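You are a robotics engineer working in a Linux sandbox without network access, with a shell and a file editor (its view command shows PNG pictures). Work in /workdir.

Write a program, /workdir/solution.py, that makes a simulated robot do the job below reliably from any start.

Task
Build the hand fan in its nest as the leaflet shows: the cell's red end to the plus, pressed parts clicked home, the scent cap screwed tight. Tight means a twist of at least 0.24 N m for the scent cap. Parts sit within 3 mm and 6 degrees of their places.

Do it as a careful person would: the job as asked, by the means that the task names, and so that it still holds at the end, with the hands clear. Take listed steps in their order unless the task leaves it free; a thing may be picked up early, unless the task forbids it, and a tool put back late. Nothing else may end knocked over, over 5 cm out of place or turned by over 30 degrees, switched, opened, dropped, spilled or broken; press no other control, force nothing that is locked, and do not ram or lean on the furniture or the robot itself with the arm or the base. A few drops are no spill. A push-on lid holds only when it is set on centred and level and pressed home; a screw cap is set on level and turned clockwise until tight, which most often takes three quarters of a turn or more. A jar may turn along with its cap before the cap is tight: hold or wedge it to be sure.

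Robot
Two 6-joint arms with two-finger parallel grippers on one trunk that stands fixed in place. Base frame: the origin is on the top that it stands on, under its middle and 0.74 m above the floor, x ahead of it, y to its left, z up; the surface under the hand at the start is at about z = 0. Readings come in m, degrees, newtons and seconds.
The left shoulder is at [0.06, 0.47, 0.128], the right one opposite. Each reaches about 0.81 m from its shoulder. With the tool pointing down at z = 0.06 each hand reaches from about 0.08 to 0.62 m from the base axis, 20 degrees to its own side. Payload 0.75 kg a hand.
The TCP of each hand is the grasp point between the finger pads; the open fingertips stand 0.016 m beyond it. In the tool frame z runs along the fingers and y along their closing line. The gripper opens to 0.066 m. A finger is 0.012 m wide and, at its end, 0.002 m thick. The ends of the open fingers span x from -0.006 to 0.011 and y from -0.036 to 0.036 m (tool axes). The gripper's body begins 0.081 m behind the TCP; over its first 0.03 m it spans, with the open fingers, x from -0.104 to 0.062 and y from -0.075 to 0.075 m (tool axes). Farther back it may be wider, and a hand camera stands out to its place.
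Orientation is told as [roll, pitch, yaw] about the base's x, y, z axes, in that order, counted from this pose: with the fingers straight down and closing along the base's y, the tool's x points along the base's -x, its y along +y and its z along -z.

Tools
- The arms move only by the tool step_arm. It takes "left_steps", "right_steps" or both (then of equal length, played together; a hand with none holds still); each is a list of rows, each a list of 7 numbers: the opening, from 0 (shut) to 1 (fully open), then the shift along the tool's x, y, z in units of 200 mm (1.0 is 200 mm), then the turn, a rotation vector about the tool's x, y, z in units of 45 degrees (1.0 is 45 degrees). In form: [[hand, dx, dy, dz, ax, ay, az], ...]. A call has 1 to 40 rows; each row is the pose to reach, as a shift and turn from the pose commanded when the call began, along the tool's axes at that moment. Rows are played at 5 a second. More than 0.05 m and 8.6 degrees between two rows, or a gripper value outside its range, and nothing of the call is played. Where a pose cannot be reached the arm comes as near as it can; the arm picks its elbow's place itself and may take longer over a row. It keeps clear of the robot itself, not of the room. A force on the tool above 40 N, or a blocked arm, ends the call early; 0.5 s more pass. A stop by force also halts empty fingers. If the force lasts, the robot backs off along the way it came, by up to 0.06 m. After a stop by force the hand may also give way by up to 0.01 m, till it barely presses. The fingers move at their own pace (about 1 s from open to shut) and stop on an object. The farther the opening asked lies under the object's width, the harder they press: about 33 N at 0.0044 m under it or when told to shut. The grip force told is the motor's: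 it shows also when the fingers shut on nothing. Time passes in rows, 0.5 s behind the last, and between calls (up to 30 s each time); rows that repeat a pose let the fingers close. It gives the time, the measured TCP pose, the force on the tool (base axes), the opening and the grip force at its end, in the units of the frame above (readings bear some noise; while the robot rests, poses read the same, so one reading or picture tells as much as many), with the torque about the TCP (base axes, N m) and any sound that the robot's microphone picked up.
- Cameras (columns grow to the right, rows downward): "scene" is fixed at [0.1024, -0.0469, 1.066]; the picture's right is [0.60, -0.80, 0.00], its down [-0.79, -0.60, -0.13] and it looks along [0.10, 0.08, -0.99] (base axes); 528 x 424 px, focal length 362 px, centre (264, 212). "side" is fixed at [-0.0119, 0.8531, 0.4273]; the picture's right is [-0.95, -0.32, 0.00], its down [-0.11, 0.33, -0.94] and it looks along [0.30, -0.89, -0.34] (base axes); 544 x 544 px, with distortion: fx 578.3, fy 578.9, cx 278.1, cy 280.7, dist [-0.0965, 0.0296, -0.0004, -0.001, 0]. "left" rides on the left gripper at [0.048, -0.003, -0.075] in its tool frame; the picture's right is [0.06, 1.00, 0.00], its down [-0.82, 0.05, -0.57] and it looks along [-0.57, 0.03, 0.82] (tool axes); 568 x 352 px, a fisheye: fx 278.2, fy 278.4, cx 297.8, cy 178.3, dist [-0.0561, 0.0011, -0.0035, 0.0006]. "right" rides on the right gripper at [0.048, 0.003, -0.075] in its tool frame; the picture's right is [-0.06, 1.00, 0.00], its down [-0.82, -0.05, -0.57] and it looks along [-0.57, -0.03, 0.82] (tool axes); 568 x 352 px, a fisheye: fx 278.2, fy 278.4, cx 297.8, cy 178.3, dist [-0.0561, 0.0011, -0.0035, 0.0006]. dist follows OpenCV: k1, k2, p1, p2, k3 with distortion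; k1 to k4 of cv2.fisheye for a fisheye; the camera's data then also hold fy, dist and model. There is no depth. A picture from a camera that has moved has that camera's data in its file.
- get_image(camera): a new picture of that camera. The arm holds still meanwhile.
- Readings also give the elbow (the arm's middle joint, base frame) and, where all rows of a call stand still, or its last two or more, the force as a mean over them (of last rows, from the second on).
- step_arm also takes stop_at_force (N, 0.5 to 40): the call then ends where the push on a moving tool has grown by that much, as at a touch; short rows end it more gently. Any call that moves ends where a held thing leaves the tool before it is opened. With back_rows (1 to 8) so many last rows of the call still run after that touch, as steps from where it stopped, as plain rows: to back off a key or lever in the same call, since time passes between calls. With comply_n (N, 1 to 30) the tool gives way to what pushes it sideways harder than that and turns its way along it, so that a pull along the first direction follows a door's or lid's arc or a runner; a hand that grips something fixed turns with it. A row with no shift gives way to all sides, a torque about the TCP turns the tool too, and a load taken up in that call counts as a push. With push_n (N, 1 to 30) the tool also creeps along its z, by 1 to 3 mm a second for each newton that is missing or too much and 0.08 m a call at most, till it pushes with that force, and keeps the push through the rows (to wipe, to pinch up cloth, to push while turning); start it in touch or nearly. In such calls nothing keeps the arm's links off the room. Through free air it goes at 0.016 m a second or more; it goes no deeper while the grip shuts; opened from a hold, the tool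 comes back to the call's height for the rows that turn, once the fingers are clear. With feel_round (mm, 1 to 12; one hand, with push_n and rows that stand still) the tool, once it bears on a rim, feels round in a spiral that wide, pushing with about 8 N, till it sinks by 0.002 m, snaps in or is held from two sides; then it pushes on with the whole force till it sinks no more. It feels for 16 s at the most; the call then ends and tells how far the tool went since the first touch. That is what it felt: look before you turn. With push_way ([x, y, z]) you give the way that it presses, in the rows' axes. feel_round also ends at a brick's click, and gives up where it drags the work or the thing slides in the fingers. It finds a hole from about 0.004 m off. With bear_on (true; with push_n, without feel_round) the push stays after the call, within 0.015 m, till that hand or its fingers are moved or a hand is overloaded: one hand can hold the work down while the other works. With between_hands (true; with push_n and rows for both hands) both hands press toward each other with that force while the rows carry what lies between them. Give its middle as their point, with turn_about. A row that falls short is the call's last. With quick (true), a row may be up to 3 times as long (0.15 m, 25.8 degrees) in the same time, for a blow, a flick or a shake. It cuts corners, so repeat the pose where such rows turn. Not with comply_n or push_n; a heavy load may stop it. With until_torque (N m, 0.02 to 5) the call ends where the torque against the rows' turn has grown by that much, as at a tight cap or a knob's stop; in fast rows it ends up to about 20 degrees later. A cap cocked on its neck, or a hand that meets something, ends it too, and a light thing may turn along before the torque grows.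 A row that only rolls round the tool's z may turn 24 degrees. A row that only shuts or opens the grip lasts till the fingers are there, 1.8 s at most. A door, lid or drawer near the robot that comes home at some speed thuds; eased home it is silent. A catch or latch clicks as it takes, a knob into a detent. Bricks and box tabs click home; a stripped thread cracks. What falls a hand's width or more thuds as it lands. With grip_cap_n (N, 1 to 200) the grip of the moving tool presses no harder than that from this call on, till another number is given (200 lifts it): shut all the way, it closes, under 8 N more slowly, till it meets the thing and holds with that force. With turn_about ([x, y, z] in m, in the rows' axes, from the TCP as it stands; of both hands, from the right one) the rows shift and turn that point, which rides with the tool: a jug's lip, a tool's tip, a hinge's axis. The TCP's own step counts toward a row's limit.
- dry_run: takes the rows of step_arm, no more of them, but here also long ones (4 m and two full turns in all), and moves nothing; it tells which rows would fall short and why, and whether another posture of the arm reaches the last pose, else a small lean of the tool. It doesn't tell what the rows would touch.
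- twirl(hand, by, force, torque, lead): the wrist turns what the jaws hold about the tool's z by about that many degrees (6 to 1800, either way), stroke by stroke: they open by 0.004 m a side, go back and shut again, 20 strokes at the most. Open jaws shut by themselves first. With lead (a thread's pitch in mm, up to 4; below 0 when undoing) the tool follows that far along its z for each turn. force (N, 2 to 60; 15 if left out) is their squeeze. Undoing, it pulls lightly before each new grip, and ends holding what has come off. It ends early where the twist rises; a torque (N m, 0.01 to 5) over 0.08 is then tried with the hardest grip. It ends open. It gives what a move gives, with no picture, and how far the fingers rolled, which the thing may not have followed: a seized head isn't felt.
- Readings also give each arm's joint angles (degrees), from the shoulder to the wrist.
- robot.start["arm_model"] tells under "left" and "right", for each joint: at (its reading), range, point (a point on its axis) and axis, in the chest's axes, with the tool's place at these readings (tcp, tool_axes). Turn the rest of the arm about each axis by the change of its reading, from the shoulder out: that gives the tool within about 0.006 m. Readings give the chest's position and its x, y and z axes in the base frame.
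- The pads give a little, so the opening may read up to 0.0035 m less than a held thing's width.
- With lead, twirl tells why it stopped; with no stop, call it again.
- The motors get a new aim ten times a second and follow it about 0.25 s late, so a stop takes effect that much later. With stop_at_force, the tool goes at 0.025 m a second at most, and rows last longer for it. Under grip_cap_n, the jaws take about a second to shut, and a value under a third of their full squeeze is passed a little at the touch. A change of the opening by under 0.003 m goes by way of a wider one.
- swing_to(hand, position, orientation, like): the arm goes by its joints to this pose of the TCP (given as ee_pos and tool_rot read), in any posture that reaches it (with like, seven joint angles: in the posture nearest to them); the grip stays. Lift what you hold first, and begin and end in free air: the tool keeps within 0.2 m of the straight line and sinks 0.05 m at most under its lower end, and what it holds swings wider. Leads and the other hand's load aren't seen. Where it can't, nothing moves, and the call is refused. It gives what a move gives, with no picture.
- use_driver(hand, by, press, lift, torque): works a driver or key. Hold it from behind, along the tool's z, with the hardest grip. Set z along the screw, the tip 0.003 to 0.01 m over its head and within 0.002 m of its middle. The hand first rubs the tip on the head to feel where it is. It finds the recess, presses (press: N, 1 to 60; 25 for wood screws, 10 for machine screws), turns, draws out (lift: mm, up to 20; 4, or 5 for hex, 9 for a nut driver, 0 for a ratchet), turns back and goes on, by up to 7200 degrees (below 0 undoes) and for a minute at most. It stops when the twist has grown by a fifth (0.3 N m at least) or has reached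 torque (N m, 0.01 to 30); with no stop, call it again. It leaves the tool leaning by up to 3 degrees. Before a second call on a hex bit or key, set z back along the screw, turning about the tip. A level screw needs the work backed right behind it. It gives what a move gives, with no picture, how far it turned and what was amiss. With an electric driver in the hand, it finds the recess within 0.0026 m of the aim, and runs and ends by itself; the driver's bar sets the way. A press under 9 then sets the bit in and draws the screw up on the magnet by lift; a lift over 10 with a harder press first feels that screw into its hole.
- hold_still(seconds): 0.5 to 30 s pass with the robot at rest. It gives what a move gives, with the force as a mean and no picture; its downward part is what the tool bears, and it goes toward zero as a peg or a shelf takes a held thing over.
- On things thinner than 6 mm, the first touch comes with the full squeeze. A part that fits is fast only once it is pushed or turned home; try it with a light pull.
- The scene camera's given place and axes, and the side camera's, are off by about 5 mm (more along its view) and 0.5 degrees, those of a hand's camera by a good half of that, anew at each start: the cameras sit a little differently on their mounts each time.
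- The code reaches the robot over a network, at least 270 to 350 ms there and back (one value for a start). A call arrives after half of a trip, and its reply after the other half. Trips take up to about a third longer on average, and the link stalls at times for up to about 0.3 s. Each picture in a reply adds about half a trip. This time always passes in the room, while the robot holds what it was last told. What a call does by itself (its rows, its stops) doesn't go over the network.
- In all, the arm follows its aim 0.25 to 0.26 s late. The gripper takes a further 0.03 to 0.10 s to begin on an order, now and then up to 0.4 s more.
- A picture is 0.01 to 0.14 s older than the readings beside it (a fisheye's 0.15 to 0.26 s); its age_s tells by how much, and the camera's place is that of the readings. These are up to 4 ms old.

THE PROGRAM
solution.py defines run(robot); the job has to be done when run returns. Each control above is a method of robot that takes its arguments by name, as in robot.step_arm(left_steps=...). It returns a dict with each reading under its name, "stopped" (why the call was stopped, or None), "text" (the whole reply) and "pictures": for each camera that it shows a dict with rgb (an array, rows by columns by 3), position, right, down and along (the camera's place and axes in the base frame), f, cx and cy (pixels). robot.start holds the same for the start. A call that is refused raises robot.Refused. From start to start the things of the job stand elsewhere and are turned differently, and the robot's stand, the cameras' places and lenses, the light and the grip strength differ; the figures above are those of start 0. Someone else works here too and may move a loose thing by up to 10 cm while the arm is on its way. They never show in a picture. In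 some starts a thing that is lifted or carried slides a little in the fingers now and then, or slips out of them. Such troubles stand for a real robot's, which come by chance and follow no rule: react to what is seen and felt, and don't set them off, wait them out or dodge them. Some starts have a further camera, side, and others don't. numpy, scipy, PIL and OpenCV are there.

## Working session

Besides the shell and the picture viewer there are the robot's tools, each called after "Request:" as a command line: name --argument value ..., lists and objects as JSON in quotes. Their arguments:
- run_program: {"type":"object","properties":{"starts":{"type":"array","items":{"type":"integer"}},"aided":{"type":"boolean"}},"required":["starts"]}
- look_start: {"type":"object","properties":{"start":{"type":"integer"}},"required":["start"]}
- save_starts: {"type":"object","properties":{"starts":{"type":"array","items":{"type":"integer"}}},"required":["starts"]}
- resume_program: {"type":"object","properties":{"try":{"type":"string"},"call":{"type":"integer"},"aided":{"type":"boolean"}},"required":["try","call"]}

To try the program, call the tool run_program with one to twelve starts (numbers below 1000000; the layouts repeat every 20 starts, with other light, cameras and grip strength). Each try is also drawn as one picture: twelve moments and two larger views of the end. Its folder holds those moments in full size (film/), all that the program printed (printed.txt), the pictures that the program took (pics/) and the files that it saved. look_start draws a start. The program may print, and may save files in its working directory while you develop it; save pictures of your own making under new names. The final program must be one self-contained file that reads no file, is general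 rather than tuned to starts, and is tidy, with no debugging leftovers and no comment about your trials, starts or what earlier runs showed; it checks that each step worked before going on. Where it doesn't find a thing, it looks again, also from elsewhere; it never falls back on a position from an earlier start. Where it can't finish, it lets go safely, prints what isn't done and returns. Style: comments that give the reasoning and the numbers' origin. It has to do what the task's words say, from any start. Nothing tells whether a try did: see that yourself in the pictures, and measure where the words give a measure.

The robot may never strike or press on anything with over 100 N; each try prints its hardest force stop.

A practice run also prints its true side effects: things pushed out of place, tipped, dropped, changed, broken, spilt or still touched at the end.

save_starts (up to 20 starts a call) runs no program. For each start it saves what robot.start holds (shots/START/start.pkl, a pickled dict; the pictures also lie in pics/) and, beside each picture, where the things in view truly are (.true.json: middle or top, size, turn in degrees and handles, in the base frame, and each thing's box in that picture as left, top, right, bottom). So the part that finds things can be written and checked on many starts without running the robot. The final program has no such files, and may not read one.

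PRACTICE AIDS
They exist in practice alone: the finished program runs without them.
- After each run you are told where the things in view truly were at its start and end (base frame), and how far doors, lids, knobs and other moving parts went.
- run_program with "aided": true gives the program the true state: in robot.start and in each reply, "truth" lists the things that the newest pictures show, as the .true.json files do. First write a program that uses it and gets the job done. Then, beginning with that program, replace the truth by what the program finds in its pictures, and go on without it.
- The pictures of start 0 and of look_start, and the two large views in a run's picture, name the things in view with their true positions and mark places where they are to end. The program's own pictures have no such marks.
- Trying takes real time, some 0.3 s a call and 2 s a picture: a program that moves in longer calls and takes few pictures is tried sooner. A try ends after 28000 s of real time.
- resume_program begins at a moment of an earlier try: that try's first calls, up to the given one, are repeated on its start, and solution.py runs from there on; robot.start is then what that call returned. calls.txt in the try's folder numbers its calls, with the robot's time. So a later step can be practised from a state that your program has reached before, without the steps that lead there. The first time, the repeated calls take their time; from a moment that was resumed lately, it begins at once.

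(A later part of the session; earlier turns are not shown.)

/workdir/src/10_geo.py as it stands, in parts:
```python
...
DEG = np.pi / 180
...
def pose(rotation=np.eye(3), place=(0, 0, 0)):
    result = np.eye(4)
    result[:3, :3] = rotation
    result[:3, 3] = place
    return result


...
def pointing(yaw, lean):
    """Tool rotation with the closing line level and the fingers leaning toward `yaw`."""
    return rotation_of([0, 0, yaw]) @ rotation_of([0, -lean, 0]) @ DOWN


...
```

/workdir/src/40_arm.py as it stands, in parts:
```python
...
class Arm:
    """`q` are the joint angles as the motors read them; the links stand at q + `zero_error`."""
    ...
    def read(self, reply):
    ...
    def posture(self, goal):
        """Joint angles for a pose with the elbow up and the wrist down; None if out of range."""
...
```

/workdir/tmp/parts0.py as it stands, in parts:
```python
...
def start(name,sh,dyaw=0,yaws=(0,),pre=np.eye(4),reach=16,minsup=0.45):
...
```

```bash
cd /workdir; cat > tmp/j.py <<'E'
exec(open('dev/lib.py').read())
q0,log=pickle.load(open('runs/010_start4/log.pkl','rb'))
print(np.degrees(q0))
for k,v in log.items():
    print(k)
    for c,q in v[:40 if k=='creep' else 16]:
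        print('  ',np.degrees(c-q0),np.degrees(q-q0),np.degrees(c-q))
E
python3 tmp/j.py
```

```text
[59.11 29.59 62.38 -1.63 83.34 19.21]
same
   [0. 0. 0. 0. 0. 0.] [ 0.05  0.46  0.04 -0.38  0.15 -0.29] [-0.05 -0.46 -0.04  0.38 -0.15  0.29]
   [0. 0. 0. 0. 0. 0.] [-0.03  0.67 -0.28 -0.21  0.42 -0.4 ] [ 0.03 -0.67  0.28  0.21 -0.42  0.4 ]
   [0. 0. 0. 0. 0. 0.] [-0.05  0.69 -0.31 -0.07  0.28 -0.23] [ 0.05 -0.69  0.31  0.07 -0.28  0.23]
   [0. 0. 0. 0. 0. 0.] [ 0.03  0.65 -0.41 -0.23  0.58 -0.24] [-0.03 -0.65  0.41  0.23 -0.58  0.24]
   [0. 0. 0. 0. 0. 0.] [-0.04  0.41  0.11 -0.26  0.21 -0.2 ] [ 0.04 -0.41 -0.11  0.26 -0.21  0.2 ]
   [0. 0. 0. 0. 0. 0.] [-0.08  0.6  -0.04 -0.14  0.12 -0.55] [ 0.08 -0.6   0.04  0.14 -0.12  0.55]
   [0. 0. 0. 0. 0. 0.] [ 0.04  0.38  0.21 -0.18  0.01 -0.42] [-0.04 -0.38 -0.21  0.18 -0.01  0.42]
   [0. 0. 0. 0. 0. 0.] [ 0.05  0.11  0.6  -0.34 -0.28 -0.38] [-0.05 -0.11 -0.6   0.34  0.28  0.38]
runup
   [0. 0. 0. 0. 0. 0.] [-0.06  0.28  0.57 -0.18 -0.27 -0.51] [ 0.06 -0.28 -0.57  0.18  0.27  0.51]
   [ 0.04  0.04  0.04  0.04 -0.04  0.04] [-0.02  0.5   0.3  -0.11 -0.02 -0.58] [ 0.06 -0.46 -0.26  0.15 -0.02  0.62]
   [ 0.08  0.08  0.08  0.08 -0.08  0.08] [-0.09  0.41  0.41 -0.17 -0.24 -0.54] [ 0.17 -0.33 -0.33  0.25  0.16  0.62]
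   [ 0.12  0.12  0.12  0.12 -0.12  0.12] [ 0.06  0.41  0.67 -0.03 -0.33 -0.3 ] [ 0.06 -0.29 -0.55  0.15  0.21  0.42]
   [ 0.16  0.16  0.16  0.16 -0.16  0.16] [ 0.21  0.13  0.91 -0.16 -0.35 -0.24] [-0.05  0.03 -0.75  0.32  0.19  0.4 ]
   [ 0.2  0.2  0.2  0.2 -0.2  0.2] [ 0.2   0.3   0.85  0.05 -0.43 -0.17] [-0.   -0.1  -0.65  0.15  0.23  0.37]
   [ 0.24  0.24  0.24  0.24 -0.24  0.24] [ 0.14  0.59  0.46  0.13 -0.03  0.15] [ 0.1  -0.35 -0.22  0.11 -0.21  0.09]
   [ 0.28  0.28  0.28  0.28 -0.28  0.28] [ 0.1   0.81  0.34  0.34 -0.21 -0.22] [ 0.18 -0.53 -0.06 -0.06 -0.07  0.5 ]
   [ 0.32  0.32  0.32  0.32 -0.32  0.32] [ 0.25  0.89  0.31  0.23 -0.22  0.06] [ 0.07 -0.57  0.01  0.09 -0.1   0.26]
   [ 0.36  0.36  0.36  0.36 -0.36  0.36] [ 0.36  1.11  0.09  0.12  0.03 -0.12] [-0.   -0.75  0.27  0.24 -0.39  0.48]
   [ 0.4  0.4  0.4  0.4 -0.4  0.4] [ 0.38  0.87  0.63  0.08 -0.36  0.01] [ 0.02 -0.47 -0.23  0.32 -0.04  0.39]
   [ 0.44  0.44  0.44  0.44 -0.44  0.44] [ 0.42  1.04  0.5   0.35 -0.49  0.22] [ 0.02 -0.6  -0.06  0.09  0.05  0.22]
   [ 0.48  0.48  0.48  0.48 -0.48  0.48] [ 0.43  1.09  0.45  0.16 -0.43  0.15] [ 0.05 -0.61  0.03  0.32 -0.05  0.33]
   [ 0.52  0.52  0.52  0.52 -0.52  0.52] [ 0.49  1.19  0.31  0.24 -0.21 -0.01] [ 0.03 -0.67  0.21  0.28 -0.31  0.53]
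   [ 0.56  0.56  0.56  0.56 -0.56  0.56] [ 0.45  1.19  0.58  0.37 -0.41 -0.05] [ 0.11 -0.63 -0.02  0.19 -0.15  0.61]
   [ 0.6  0.6  0.6  0.6 -0.6  0.6] [ 0.66  0.91  0.97  0.38 -0.73  0.26] [-0.06 -0.31 -0.37  0.22  0.13  0.34]
creep
   [-0.5 -0.5 -0.5 -0.5  0.5 -0.5] [-0.46  0.35 -0.35 -0.72  0.45 -0.78] [-0.04 -0.85 -0.15  0.22  0.05  0.28]
   [-0.45 -0.45 -0.45 -0.45  0.45 -0.45] [-0.43  0.36 -0.27 -0.63  0.33 -0.76] [-0.02 -0.81 -0.18  0.18  0.12  0.31]
   [-0.4 -0.4 -0.4 -0.4  0.4 -0.4] [-0.41  0.36 -0.23 -0.64  0.29 -0.63] [ 0.01 -0.76 -0.17  0.24  0.11  0.23]
   [-0.35 -0.35 -0.35 -0.35  0.35 -0.35] [-0.37  0.31 -0.11 -0.39  0.03 -0.62] [ 0.02 -0.66 -0.24  0.04  0.32  0.27]
   [-0.3 -0.3 -0.3 -0.3  0.3 -0.3] [-0.4   0.38  0.01 -0.36 -0.06 -0.65] [ 0.1  -0.68 -0.31  0.06  0.36  0.35]
   [-0.25 -0.25 -0.25 -0.25  0.25 -0.25] [-0.4   0.36  0.31 -0.36 -0.34 -0.63] [ 0.15 -0.61 -0.56  0.11  0.59  0.38]
   [-0.2 -0.2 -0.2 -0.2  0.2 -0.2] [-0.31  0.4   0.52 -0.33 -0.49 -0.54] [ 0.11 -0.6  -0.72  0.13  0.69  0.34]
   [-0.15 -0.15 -0.15 -0.15  0.15 -0.15] [-0.28  0.37  0.64 -0.37 -0.67 -0.5 ] [ 0.13 -0.52 -0.79  0.22  0.82  0.35]
   [-0.1 -0.1 -0.1 -0.1  0.1 -0.1] [-0.28  0.66  0.57 -0.11  0.18 -0.54] [ 0.18 -0.76 -0.67  0.01 -0.08  0.44]
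   [-0.05 -0.05 -0.05 -0.05  0.05 -0.05] [-0.27  0.78  0.57 -0.05  0.25 -0.53] [ 0.22 -0.83 -0.62 -0.   -0.2   0.48]
   [ 0.  0.  0. -0.  0.  0.] [-0.17  0.79  0.57 -0.12  0.05 -0.42] [ 0.17 -0.79 -0.57  0.12 -0.05  0.42]
   [ 0.05  0.05  0.05  0.05 -0.05  0.05] [-0.17  0.81  0.57 -0.09 -0.18 -0.42] [ 0.22 -0.76 -0.52  0.14  0.13  0.47]
   [ 0.1  0.1  0.1  0.1 -0.1  0.1] [-0.07  0.77  0.65 -0.09 -0.23 -0.43] [ 0.17 -0.67 -0.55  0.19  0.13  0.53]
   [ 0.15  0.15  0.15  0.15 -0.15  0.15] [ 0.01  0.78  0.65 -0.07 -0.45 -0.24] [ 0.14 -0.63 -0.5   0.22  0.3   0.39]
   [ 0.2  0.2  0.2  0.2 -0.2  0.2] [ 0.08  0.85  0.57  0.12 -0.51 -0.2 ] [ 0.12 -0.65 -0.37  0.08  0.31  0.4 ]
   [ 0.25  0.25  0.25  0.25 -0.25  0.25] [ 0.06  0.86  0.62  0.18 -0.7  -0.23] [ 0.19 -0.61 -0.37  0.07  0.45  0.48]
   [ 0.3  0.3  0.3  0.3 -0.3  0.3] [ 0.14  0.92  0.72  0.12 -0.73 -0.23] [ 0.16 -0.62 -0.42  0.18  0.43  0.53]
   [ 0.35  0.35  0.35  0.35 -0.35  0.35] [ 0.19  0.9   0.99  0.15 -0.88 -0.18] [ 0.16 -0.55 -0.64  0.2   0.53  0.53]
   [ 0.4  0.4  0.4  0.4 -0.4  0.4] [ 0.23  0.88  1.12  0.15 -0.99 -0.13] [ 0.17 -0.48 -0.72  0.25  0.59  0.53]
   [ 0.45  0.45  0.45  0.45 -0.45  0.45] [ 0.32  0.91  1.33  0.17 -1.14 -0.04] [ 0.13 -0.46 -0.88  0.28  0.69  0.49]
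   [ 0.5  0.5  0.5  0.5 -0.5  0.5] [ 0.54  0.92  1.45  0.13 -1.35  0.19] [-0.04 -0.42 -0.95  0.37  0.85  0.31]
   [ 0.55  0.55  0.55  0.55 -0.55  0.55] [ 0.54  1.19  1.44  0.4  -0.55  0.15] [ 0.01 -0.64 -0.89  0.15  0.    0.4 ]
   [ 0.6  0.6  0.6  0.6 -0.6  0.6] [ 0.52  1.22  1.44  0.46 -0.7   0.13] [ 0.08 -0.62 -0.84  0.14  0.1   0.47]
   [ 0.65  0.65  0.65  0.65 -0.65  0.65] [ 0.55  1.24  1.47  0.43 -0.84  0.16] [ 0.1  -0.59 -0.82  0.22  0.19  0.49]
   [ 0.7  0.7  0.7  0.7 -0.7  0.7] [ 0.55  1.32  1.31  0.49 -0.9   0.15] [ 0.15 -0.62 -0.61  0.21  0.2   0.55]
   [ 0.75  0.75  0.75  0.75 -0.75  0.75] [ 0.69  1.3   1.34  0.65 -0.96  0.57] [ 0.06 -0.55 -0.59  0.1   0.21  0.18]
   [ 0.8  0.8  0.8  0.8 -0.8  0.8] [ 0.7   1.37  1.24  0.68 -0.84  0.68] [ 0.1  -0.57 -0.44  0.12  0.04  0.12]
   [ 0.85  0.85  0.85  0.85 -0.85  0.85] [ 0.73  1.42  1.36  0.74 -1.14  0.7 ] [ 0.12 -0.57 -0.51  0.11  0.29  0.15]
   [ 0.9  0.9  0.9  0.9 -0.9  0.9] [ 0.8   1.42  1.45  0.7  -1.31  0.77] [ 0.1  -0.52 -0.55  0.2   0.41  0.13]
   [ 0.95  0.95  0.95  0.95 -0.95  0.95] [ 0.81  1.44  1.43  0.7  -1.31  0.78] [ 0.14 -0.49 -0.48  0.25  0.36  0.17]
   [ 1.  1.  1.  1. -1.  1.] [ 0.97  1.45  1.8   0.73 -1.61  0.95] [ 0.03 -0.45 -0.8   0.27  0.61  0.05]
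   [ 1.05  1.05  1.05  1.05 -1.05  1.05] [ 1.03  1.42  1.91  0.72 -1.68  1.01] [ 0.02 -0.37 -0.86  0.33  0.63  0.04]
   [ 1.1  1.1  1.1  1.1 -1.1  1.1] [ 1.09  1.44  2.01  0.69 -1.89  1.07] [ 0.01 -0.34 -0.91  0.41  0.79  0.03]
   [ 1.15  1.15  1.15  1.15 -1.15  1.15] [ 1.1   1.88  1.85  0.97 -1.11  1.15] [ 0.05 -0.73 -0.7   0.18 -0.04 -0.  ]
   [ 1.2  1.2  1.2  1.2 -1.2  1.2] [ 1.11  1.89  1.84  0.98 -1.11  1.07] [ 0.09 -0.69 -0.64  0.22 -0.09  0.13]
   [ 1.25  1.25  1.25  1.25 -1.25  1.25] [ 1.22  1.84  1.94  1.03 -1.28  1.17] [ 0.03 -0.59 -0.69  0.22  0.03  0.08]
   [ 1.3  1.3  1.3  1.3 -1.3  1.3] [ 1.29  1.88  1.86  0.96 -1.43  1.25] [ 0.01 -0.58 -0.56  0.34  0.13  0.05]
   [ 1.35  1.35  1.35  1.35 -1.35  1.35] [ 1.28  1.91  1.88  1.28 -1.5   1.19] [ 0.07 -0.56 -0.53  0.07  0.15  0.16]
   [ 1.4  1.4  1.4  1.4 -1.4  1.4] [ 1.31  1.95  1.99  1.24 -1.74  1.22] [ 0.09 -0.55 -0.59  0.16  0.34  0.18]
   [ 1.45  1.45  1.45  1.45 -1.45  1.45] [ 1.37  1.92  2.12  1.33 -1.87  1.27] [ 0.08 -0.47 -0.67  0.12  0.42  0.18]
ring0.3
   [0. 0. 0. 0. 0. 0.] [ 0.24  0.91  0.81 -0.11 -0.52 -0.  ] [-0.24 -0.91 -0.81  0.11  0.52  0.  ]
   [ 0.08  0.08  0.08  0.08 -0.08  0.08] [ 0.26  1.08  1.21  0.04 -0.61  0.31] [-0.18 -1.   -1.13  0.04  0.53 -0.23]
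   [ 0.16  0.16  0.16  0.16 -0.16  0.16] [ 0.38  1.14  0.87  0.25 -0.61  0.4 ] [-0.22 -0.98 -0.71 -0.09  0.45 -0.24]
   [ 0.24  0.24  0.24  0.24 -0.24  0.24] [ 0.4   1.24  1.31  0.31 -0.96  0.42] [-0.16 -1.   -1.07 -0.07  0.72 -0.18]
   [ 0.32  0.32  0.32  0.32 -0.32  0.32] [ 0.58  1.24  1.65  0.22 -0.96  0.52] [-0.26 -0.92 -1.33  0.1   0.64 -0.2 ]
   [ 0.4  0.4  0.4  0.4 -0.4  0.4] [ 0.58  1.53  1.41  0.19 -1.1   0.43] [-0.18 -1.13 -1.01  0.21  0.7  -0.03]
   [ 0.48  0.48  0.48  0.48 -0.48  0.48] [ 0.67  1.58  1.34  0.6  -1.12  0.36] [-0.19 -1.1  -0.86 -0.12  0.64  0.12]
   [ 0.56  0.56  0.56  0.56 -0.56  0.56] [ 0.68  1.48  1.38  0.51 -0.71  0.48] [-0.12 -0.92 -0.82  0.05  0.15  0.08]
   [ 0.64  0.64  0.64  0.64 -0.64  0.64] [ 0.83  1.68  1.69  0.51 -1.22  0.54] [-0.19 -1.04 -1.05  0.13  0.58  0.1 ]
   [ 0.72  0.72  0.72  0.72 -0.72  0.72] [ 0.98  1.55  2.05  0.61 -1.39  1.08] [-0.26 -0.83 -1.33  0.11  0.67 -0.36]
   [ 0.8  0.8  0.8  0.8 -0.8  0.8] [ 1.04  1.85  1.86  0.62 -1.17  1.04] [-0.24 -1.05 -1.06  0.18  0.37 -0.24]
   [ 0.88  0.88  0.88  0.88 -0.88  0.88] [ 1.08  1.8   1.98  0.71 -1.6   1.07] [-0.2  -0.92 -1.1   0.17  0.72 -0.19]
   [ 0.96  0.96  0.96  0.96 -0.96  0.96] [ 1.18  2.06  2.    0.81 -1.59  1.06] [-0.22 -1.1  -1.04  0.15  0.63 -0.1 ]
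   [ 1.04  1.04  1.04  1.04 -1.04  1.04] [ 1.21  2.25  2.05  1.08 -1.39  1.05] [-0.17 -1.21 -1.01 -0.04  0.35 -0.01]
   [ 1.12  1.12  1.12  1.12 -1.12  1.12] [ 1.29  2.04  2.05  1.04 -1.28  1.14] [-0.17 -0.92 -0.93  0.08  0.16 -0.02]
ring0.6
   [0. 0. 0. 0. 0. 0.] [ 0.27  0.94  1.16 -0.21 -0.54  0.05] [-0.27 -0.94 -1.16  0.21  0.54 -0.05]
   [ 0.08  0.08  0.08  0.08 -0.08  0.08] [ 0.4   1.05  0.78 -0.13 -0.62  0.36] [-0.32 -0.97 -0.7   0.21  0.54 -0.28]
   [ 0.16  0.16  0.16  0.16 -0.16  0.16] [ 0.46  1.49  0.66  0.1  -0.59  0.31] [-0.3  -1.33 -0.5   0.06  0.43 -0.15]
   [ 0.24  0.24  0.24  0.24 -0.24  0.24] [ 0.55  1.51  0.97  0.   -0.89  0.32] [-0.31 -1.27 -0.73  0.24  0.65 -0.08]
   [ 0.32  0.32  0.32  0.32 -0.32  0.32] [ 0.64  1.42  1.28  0.25 -0.66  0.57] [-0.32 -1.1  -0.96  0.07  0.34 -0.25]
   [ 0.4  0.4  0.4  0.4 -0.4  0.4] [ 0.66  1.59  1.09  0.28 -0.87  0.59] [-0.26 -1.19 -0.69  0.12  0.47 -0.19]
   [ 0.48  0.48  0.48  0.48 -0.48  0.48] [ 0.82  1.67  1.28  0.44 -0.98  0.53] [-0.34 -1.19 -0.8   0.04  0.5  -0.05]
   [ 0.56  0.56  0.56  0.56 -0.56  0.56] [ 0.91  1.58  1.58  0.42 -1.19  0.93] [-0.35 -1.02 -1.02  0.14  0.63 -0.37]
   [ 0.64  0.64  0.64  0.64 -0.64  0.64] [ 0.99  1.72  1.48  0.35 -1.09  1.12] [-0.35 -1.08 -0.84  0.29  0.45 -0.48]
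   [ 0.72  0.72  0.72  0.72 -0.72  0.72] [ 0.75  1.77  1.47  0.69 -1.16  0.74] [-0.03 -1.05 -0.75  0.03  0.44 -0.02]
   [ 0.8  0.8  0.8  0.8 -0.8  0.8] [ 0.96  1.62  2.22  0.77 -1.78  0.94] [-0.16 -0.82 -1.42  0.03  0.98 -0.14]
   [ 0.88  0.88  0.88  0.88 -0.88  0.88] [ 1.22  1.82  2.09  0.8  -1.75  1.1 ] [-0.34 -0.94 -1.21  0.08  0.87 -0.22]
   [ 0.96  0.96  0.96  0.96 -0.96  0.96] [ 1.21  1.85  1.91  0.77 -1.38  1.19] [-0.25 -0.89 -0.95  0.19  0.42 -0.23]
   [ 1.04  1.04  1.04  1.04 -1.04  1.04] [ 1.25  2.06  1.91  1.   -1.56  1.1 ] [-0.21 -1.02 -0.87  0.04  0.52 -0.06]
   [ 1.12  1.12  1.12  1.12 -1.12  1.12] [ 1.26  2.14  2.18  1.12 -1.86  1.2 ] [-0.14 -1.02 -1.06 -0.    0.74 -0.08]
one0
   [0. 0. 0. 0. 0. 0.] [ 0.03 -0.01  0.96 -0.22 -0.78 -0.42] [-0.03  0.01 -0.96  0.22  0.78  0.42]
   [0.1 0.  0.  0.  0.  0. ] [ 0.    0.13  1.07 -0.06 -0.86 -0.36] [ 0.1  -0.13 -1.07  0.06  0.86  0.36]
   [0.2 0.  0.  0.  0.  0. ] [ 0.01  0.25  0.96 -0.14 -0.74 -0.14] [ 0.19 -0.25 -0.96  0.14  0.74  0.14]
   [0.3 0.  0.  0.  0.  0. ] [ 0.15  0.31  1.03 -0.07 -0.69 -0.21] [ 0.15 -0.31 -1.03  0.07  0.69  0.21]
   [0.4 0.  0.  0.  0.  0. ] [ 0.3   0.32  1.1  -0.08 -0.76 -0.04] [ 0.1  -0.32 -1.1   0.08  0.76  0.04]
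   [0.5 0.  0.  0.  0.  0. ] [ 0.38  0.46  0.99 -0.12 -0.56  0.04] [ 0.12 -0.46 -0.99  0.12  0.56 -0.04]
   [0.6 0.  0.  0.  0.  0. ] [ 0.51  0.46  0.96 -0.13 -0.52  0.17] [ 0.09 -0.46 -0.96  0.13  0.52 -0.17]
   [0.7 0.  0.  0.  0.  0. ] [ 0.55  0.47  0.97 -0.07 -0.68  0.2 ] [ 0.15 -0.47 -0.97  0.07  0.68 -0.2 ]
   [0.8 0.  0.  0.  0.  0. ] [ 0.7   0.42  1.09 -0.1  -0.84  0.15] [ 0.1  -0.42 -1.09  0.1   0.84 -0.15]
   [0.9 0.  0.  0.  0.  0. ] [ 0.82  0.43  1.08 -0.1  -0.84  0.17] [ 0.08 -0.43 -1.08  0.1   0.84 -0.17]
   [1. 0. 0. 0. 0. 0.] [ 0.86  0.51  0.97 -0.1  -0.81  0.12] [ 0.14 -0.51 -0.97  0.1   0.81 -0.12]
   [1.1 0.  0.  0.  0.  0. ] [ 0.99  0.61  0.99 -0.05 -0.21  0.14] [ 0.11 -0.61 -0.99  0.05  0.21 -0.14]
   [1.2 0.  0.  0.  0.  0. ] [ 1.13  0.68  0.93 -0.15 -0.19  0.19] [ 0.07 -0.68 -0.93  0.15  0.19 -0.19]
one1
   [0. 0. 0. 0. 0. 0.] [ 0.08  0.35  0.32 -0.3  -0.36 -0.17] [-0.08 -0.35 -0.32  0.3   0.36  0.17]
   [0.  0.1 0.  0.  0.  0. ] [ 0.12  0.38  0.62 -0.3  -0.68 -0.11] [-0.12 -0.28 -0.62  0.3   0.68  0.11]
   [0.  0.2 0.  0.  0.  0. ] [ 0.08  0.45  0.78 -0.27 -0.82 -0.15] [-0.08 -0.25 -0.78  0.27  0.82  0.15]
   [0.  0.3 0.  0.  0.  0. ] [ 0.12  0.81  0.93 -0.07 -0.45 -0.12] [-0.12 -0.51 -0.93  0.07  0.45  0.12]
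   [0.  0.4 0.  0.  0.  0. ] [ 0.13  0.83  0.92 -0.07 -0.46 -0.12] [-0.13 -0.43 -0.92  0.07  0.46  0.12]
   [0.  0.5 0.  0.  0.  0. ] [ 0.12  0.85  0.96 -0.04 -0.74 -0.13] [-0.12 -0.35 -0.96  0.04  0.74  0.13]
   [0.  0.6 0.  0.  0.  0. ] [ 0.11  1.09  0.85 -0.01 -0.47 -0.14] [-0.11 -0.49 -0.85  0.01  0.47  0.14]
   [0.  0.7 0.  0.  0.  0. ] [ 0.1   1.08  0.94 -0.01 -0.53 -0.14] [-0.1  -0.38 -0.94  0.01  0.53  0.14]
   [0.  0.8 0.  0.  0.  0. ] [ 0.11  1.13  0.86 -0.01 -0.52 -0.14] [-0.11 -0.33 -0.86  0.01  0.52  0.14]
   [0.  0.9 0.  0.  0.  0. ] [ 0.13  1.25  0.81 -0.04 -0.67 -0.11] [-0.13 -0.35 -0.81  0.04  0.67  0.11]
   [0. 1. 0. 0. 0. 0.] [ 0.09  1.38  0.94 -0.   -0.52 -0.15] [-0.09 -0.38 -0.94  0.    0.52  0.15]
   [0.  1.1 0.  0.  0.  0. ] [ 0.09  1.4   0.94 -0.   -0.54 -0.15] [-0.09 -0.3  -0.94  0.    0.54  0.15]
   [0.  1.2 0.  0.  0.  0. ] [ 0.09  1.44  0.93 -0.   -0.57 -0.15] [-0.09 -0.24 -0.93  0.    0.57  0.15]
one2
   [0. 0. 0. 0. 0. 0.] [-0.02 -0.02  1.   -0.11 -0.73 -0.18] [ 0.02  0.02 -1.    0.11  0.73  0.18]
   [0.  0.  0.1 0.  0.  0. ] [-0.01  0.08  1.18 -0.08 -0.91 -0.16] [ 0.01 -0.08 -1.08  0.08  0.91  0.16]
   [0.  0.  0.2 0.  0.  0. ] [-0.05  0.24  1.13  0.02 -0.75 -0.21] [ 0.05 -0.24 -0.93 -0.02  0.75  0.21]
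   [0.  0.  0.3 0.  0.  0. ] [-0.02  0.32  1.11 -0.04 -0.68 -0.17] [ 0.02 -0.32 -0.81  0.04  0.68  0.17]
   [0.  0.  0.4 0.  0.  0. ] [-0.03  0.41  1.15  0.02 -0.63 -0.19] [ 0.03 -0.41 -0.75 -0.02  0.63  0.19]
   [0.  0.  0.5 0.  0.  0. ] [ 0.01  0.41  1.2  -0.07 -0.63 -0.13] [-0.01 -0.41 -0.7   0.07  0.63  0.13]
   [0.  0.  0.6 0.  0.  0. ] [-0.01  0.39  1.25 -0.01 -0.8  -0.17] [ 0.01 -0.39 -0.65  0.01  0.8   0.17]
   [0.  0.  0.7 0.  0.  0. ] [-0.02  0.48  1.23  0.02 -0.77 -0.18] [ 0.02 -0.48 -0.53 -0.02  0.77  0.18]
   [0.  0.  0.8 0.  0.  0. ] [-0.02  0.51  1.43 -0.01 -0.77 -0.17] [ 0.02 -0.51 -0.63  0.01  0.77  0.17]
   [0.  0.  0.9 0.  0.  0. ] [-0.04  0.5   1.49  0.03 -0.73 -0.19] [ 0.04 -0.5  -0.59 -0.03  0.73  0.19]
   [0. 0. 1. 0. 0. 0.] [ 0.01  0.43  1.78 -0.04 -0.82 -0.12] [-0.01 -0.43 -0.78  0.04  0.82  0.12]
   [0.  0.  1.1 0.  0.  0. ] [ 0.03  0.46  1.76 -0.07 -0.61 -0.1 ] [-0.03 -0.46 -0.66  0.07  0.61  0.1 ]
   [0.  0.  1.2 0.  0.  0. ] [ 0.03  0.47  1.79 -0.07 -0.65 -0.1 ] [-0.03 -0.47 -0.59  0.07  0.65  0.1 ]
one3
   [0. 0. 0. 0. 0. 0.] [ 0.2   0.48  0.29 -0.24 -0.26 -0.05] [-0.2  -0.48 -0.29  0.24  0.26  0.05]
   [0.  0.  0.  0.1 0.  0. ] [ 0.2   0.36  0.69 -0.15 -0.58 -0.05] [-0.2  -0.36 -0.69  0.25  0.58  0.05]
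   [0.  0.  0.  0.2 0.  0. ] [ 0.19  0.41  0.65 -0.11 -0.49 -0.07] [-0.19 -0.41 -0.65  0.31  0.49  0.07]
   [0.  0.  0.  0.3 0.  0. ] [ 0.19  0.42  0.69 -0.12 -0.54  0.04] [-0.19 -0.42 -0.69  0.42  0.54 -0.04]
   [0.  0.  0.  0.4 0.  0. ] [ 0.19  0.48  0.62  0.16 -0.63  0.1 ] [-0.19 -0.48 -0.62  0.24  0.63 -0.1 ]
   [0.  0.  0.  0.5 0.  0. ] [ 0.18  0.47  0.69  0.16 -0.68  0.09] [-0.18 -0.47 -0.69  0.34  0.68 -0.09]
   [0.  0.  0.  0.6 0.  0. ] [ 0.18  0.53  0.61  0.19 -0.57  0.09] [-0.18 -0.53 -0.61  0.41  0.57 -0.09]
   [0.  0.  0.  0.7 0.  0. ] [ 0.15  0.44  0.81  0.51 -0.69  0.02] [-0.15 -0.44 -0.81  0.19  0.69 -0.02]
   [0.  0.  0.  0.8 0.  0. ] [ 0.15  0.45  0.84  0.51 -0.72  0.02] [-0.15 -0.45 -0.84  0.29  0.72 -0.02]
   [0.  0.  0.  0.9 0.  0. ] [ 0.17  0.44  0.86  0.73 -0.71  0.01] [-0.17 -0.44 -0.86  0.17  0.71 -0.01]
   [0. 0. 0. 1. 0. 0.] [ 0.14  0.51  0.79  0.86 -0.64 -0.04] [-0.14 -0.51 -0.79  0.14  0.64  0.04]
   [0.  0.  0.  1.1 0.  0. ] [ 0.14  0.48  0.86  0.86 -0.68 -0.03] [-0.14 -0.48 -0.86  0.24  0.68  0.03]
   [0.  0.  0.  1.2 0.  0. ] [ 0.14  0.48  0.9   0.86 -0.72 -0.03] [-0.14 -0.48 -0.9   0.34  0.72  0.03]
one4
   [0. 0. 0. 0. 0. 0.] [ 0.16  0.39  0.43 -0.33 -0.6  -0.18] [-0.16 -0.39 -0.43  0.33  0.6   0.18]
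   [ 0.   0.   0.   0.  -0.1  0. ] [ 0.15  0.47  0.51 -0.3  -0.66 -0.18] [-0.15 -0.47 -0.51  0.3   0.56  0.18]
   [ 0.   0.   0.   0.  -0.2  0. ] [ 0.16  0.59  0.71 -0.3  -0.67 -0.17] [-0.16 -0.59 -0.71  0.3   0.47  0.17]
   [ 0.   0.   0.   0.  -0.3  0. ] [ 0.14  0.65  0.63 -0.26 -0.55 -0.19] [-0.14 -0.65 -0.63  0.26  0.25  0.19]
   [ 0.   0.   0.   0.  -0.4  0. ] [ 0.14  0.67  0.61 -0.26 -0.56 -0.19] [-0.14 -0.67 -0.61  0.26  0.16  0.19]
   [ 0.   0.   0.   0.  -0.5  0. ] [ 0.17  0.7   0.56 -0.31 -0.62  0.04] [-0.17 -0.7  -0.56  0.31  0.12 -0.04]
   [ 0.   0.   0.   0.  -0.6  0. ] [ 0.17  0.7   0.58 -0.31 -0.64  0.04] [-0.17 -0.7  -0.58  0.31  0.04 -0.04]
   [ 0.   0.   0.   0.  -0.7  0. ] [ 0.17  0.7   0.59 -0.31 -0.66  0.04] [-0.17 -0.7  -0.59  0.31 -0.04 -0.04]
   [ 0.   0.   0.   0.  -0.8  0. ] [ 0.15  0.69  0.62 -0.25 -0.8   0.02] [-0.15 -0.69 -0.62  0.25  0.   -0.02]
   [ 0.   0.   0.   0.  -0.9  0. ] [ 0.17  0.77  0.53 -0.   -1.3   0.01] [-0.17 -0.77 -0.53  0.    0.4  -0.01]
   [ 0.  0.  0.  0. -1.  0.] [ 0.13  0.74  0.59  0.1  -1.37 -0.04] [-0.13 -0.74 -0.59 -0.1   0.37  0.04]
   [ 0.   0.   0.   0.  -1.1  0. ] [ 0.17  0.75  0.61 -0.   -1.37  0.  ] [-0.17 -0.75 -0.61  0.    0.27 -0.  ]
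   [ 0.   0.   0.   0.  -1.2  0. ] [ 0.15  0.81  0.63 -0.03 -1.53 -0.01] [-0.15 -0.81 -0.63  0.03  0.33  0.01]
one5
   [0. 0. 0. 0. 0. 0.] [ 0.08  0.53 -0.06 -0.35 -0.04 -0.37] [-0.08 -0.53  0.06  0.35  0.04  0.37]
   [0.  0.  0.  0.  0.  0.1] [ 0.08  0.54  0.13 -0.35 -0.24 -0.36] [-0.08 -0.54 -0.13  0.35  0.24  0.46]
   [0.  0.  0.  0.  0.  0.2] [ 0.06  0.53  0.46 -0.3  -0.36 -0.08] [-0.06 -0.53 -0.46  0.3   0.36  0.28]
   [0.  0.  0.  0.  0.  0.3] [ 0.05  0.62  0.36 -0.28 -0.24  0.01] [-0.05 -0.62 -0.36  0.28  0.24  0.29]
   [0.  0.  0.  0.  0.  0.4] [ 0.06  0.59  0.43 -0.09 -0.35  0.1 ] [-0.06 -0.59 -0.43  0.09  0.35  0.3 ]
   [0.  0.  0.  0.  0.  0.5] [ 0.07  0.59  0.48 -0.09 -0.4   0.11] [-0.07 -0.59 -0.48  0.09  0.4   0.39]
   [0.  0.  0.  0.  0.  0.6] [ 0.07  0.57  0.55 -0.1  -0.44  0.21] [-0.07 -0.57 -0.55  0.1   0.44  0.39]
   [0.  0.  0.  0.  0.  0.7] [ 0.07  0.66  0.43 -0.07 -0.32  0.21] [-0.07 -0.66 -0.43  0.07  0.32  0.49]
   [0.  0.  0.  0.  0.  0.8] [ 0.07  0.64  0.5  -0.07 -0.37  0.21] [-0.07 -0.64 -0.5   0.07  0.37  0.59]
   [0.  0.  0.  0.  0.  0.9] [ 0.1   0.6   0.57 -0.35 -0.41  1.07] [-0.1  -0.6  -0.57  0.35  0.41 -0.17]
   [0. 0. 0. 0. 0. 1.] [ 0.08  0.63  0.57 -0.04 -0.44  1.11] [-0.08 -0.63 -0.57  0.04  0.44 -0.11]
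   [0.  0.  0.  0.  0.  1.1] [ 0.07  0.71  0.46 -0.   -0.33  1.1 ] [-0.07 -0.71 -0.46  0.    0.33  0.  ]
   [0.  0.  0.  0.  0.  1.2] [ 0.08  0.7   0.5  -0.   -0.35  1.11] [-0.08 -0.7  -0.5   0.    0.35  0.09]
```

```bash
cd /workdir; cat > tmp/k.py <<'E'
exec(open('dev/lib.py').read())
for f in ('40_arm','50_hand'): exec(open(f'src/{f}.py').read())
class R: start=pickle.load(open('shots/0/start.pkl','rb'))
a=Arm(R,'right');print(np.degrees(a.chain.limits).T);print(a.chain.points,a.chain.axes,a.chain.tool)
for r in (150,200,250,300,400,500,530,550,570,580):
  out=[]
  for z in (20,60,120):
    q=a.posture(pose(pointing(45*DEG,0),[60+r*.707,-470+r*.707,z]))
    out.append(None if q is None else np.degrees(q).round())
  print(r,*out)
t=time.time()
for i in range(50): a.posture(pose(pointing(10*DEG,.2),[400,-100,50]))
print((time.time()-t)/50)
E
python3 tmp/k.py; grep -l -i sound runs/*/printed.txt; cat tmp/parts0.py | head -60
```

```text
[[-175. -104.    2. -175. -105. -175.]
 [ 175.   70.  178.  175.  126.  175.]]
[[  59.9 -470.    80. ]
 [  59.9 -470.   128. ]
 [ 135.3 -376.2  409.2]
 [ 260.5 -220.4  415.3]
 [ 323.1 -142.5  418.4]
 [ 321.5 -144.3  313.7]] [[ 0.    0.    1.  ]
 [-0.78  0.63  0.  ]
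 [-0.78  0.63  0.  ]
 [ 0.63  0.78  0.03]
 [-0.78  0.63  0.  ]
 [-0.02 -0.02 -1.  ]] [[  -1.     -0.01   -0.01  320.1 ]
 [  -0.01    1.     -0.02 -145.8 ]
 [   0.01   -0.02   -1.    218.7 ]
 [   0.      0.      0.      1.  ]]
150 [ 45. -24. 157.  -0.  46.  -0.] [ 45. -32. 153.  -0.  59.  -0.] [ 45. -38. 144.  -0.  74.  -0.]
200 [ 45. -13. 149.  -0.  45.  -0.] [ 45. -20. 145.  -0.  55.  -0.] [ 45. -27. 137.  -0.  70.  -0.]
250 [ 45.  -4. 139.  -0.  45.  -0.] [ 45. -10. 136.  -0.  55.  -0.] [ 45. -16. 129.  -0.  68.  -0.]
300 [ 45.   4. 129.  -0.  47.  -0.] [ 45.  -1. 126.  -0.  56.  -0.] [ 45.  -7. 119.  -0.  68.  -0.]
400 [ 45.  19. 106.  -0.  55.  -0.] [ 45.  15. 103.  -0.  62.  -0.] [45. 11. 97. -0. 72. -0.]
500 [45. 36. 77. -0. 67. -0.] [45. 33. 74. -0. 73. -0.] [45. 30. 67. -0. 83. -0.]
530 [45. 42. 66. -0. 72. -0.] [45. 39. 62. -0. 78. -0.] [45. 38. 54. -0. 88. -0.]
550 [45. 47. 57. -0. 76. -0.] [45. 45. 53. -0. 82. -0.] [45. 44. 43. -0. 93. -0.]
570 [45. 52. 46. -0. 81. -0.] [45. 51. 41. -0. 88. -0.] None
580 [45. 56. 40. -0. 85. -0.] [45. 55. 33. -0. 92. -0.] None
0.0037148046493530274
exec(open('dev/lib.py').read())
V=old_views('004_start0');W=old_views('007_start9');TR={0:oldgeo.truth(0),9:oldgeo.truth(9)}
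def views(name):
    out=[(v,TR[0][name]) for v in V if v.name==name]+[(v,TR[9][name]) for v in W[48:] if v.name==name]
    return out
def start(name,sh,dyaw=0,yaws=(0,),pre=np.eye(4),reach=16,minsup=0.45):
    obs=[]
    for v,t in views(name):
        T=level(t['centre'][0]*1000,t['centre'][1]*1000,0,(t['yaw']+dyaw)*DEG)@pre;pr=inverse(v.camera)@T;cov=spread(12,6,1.5,4)
        fits=[v.refine(sh,p,p,cov,reaches=(6,5,4,3,2)) for dz in(-5,0,5) for p in v.search(sh,pr@level(0,0,dz),reach,np.array(yaws)*DEG,keep=2)]
        if not fits: continue
        f=max(fits,key=lambda f:f.support);print(name,round(f.support,2),f.count,to_twist(inverse(pr)@f.place)*[1,1,1,57,57,57])
        if f.support>minsup: obs.append(dict(view=v,place=f.place,prior=pr,cov=spread(12,6,1.5,10)))
    return obs
```

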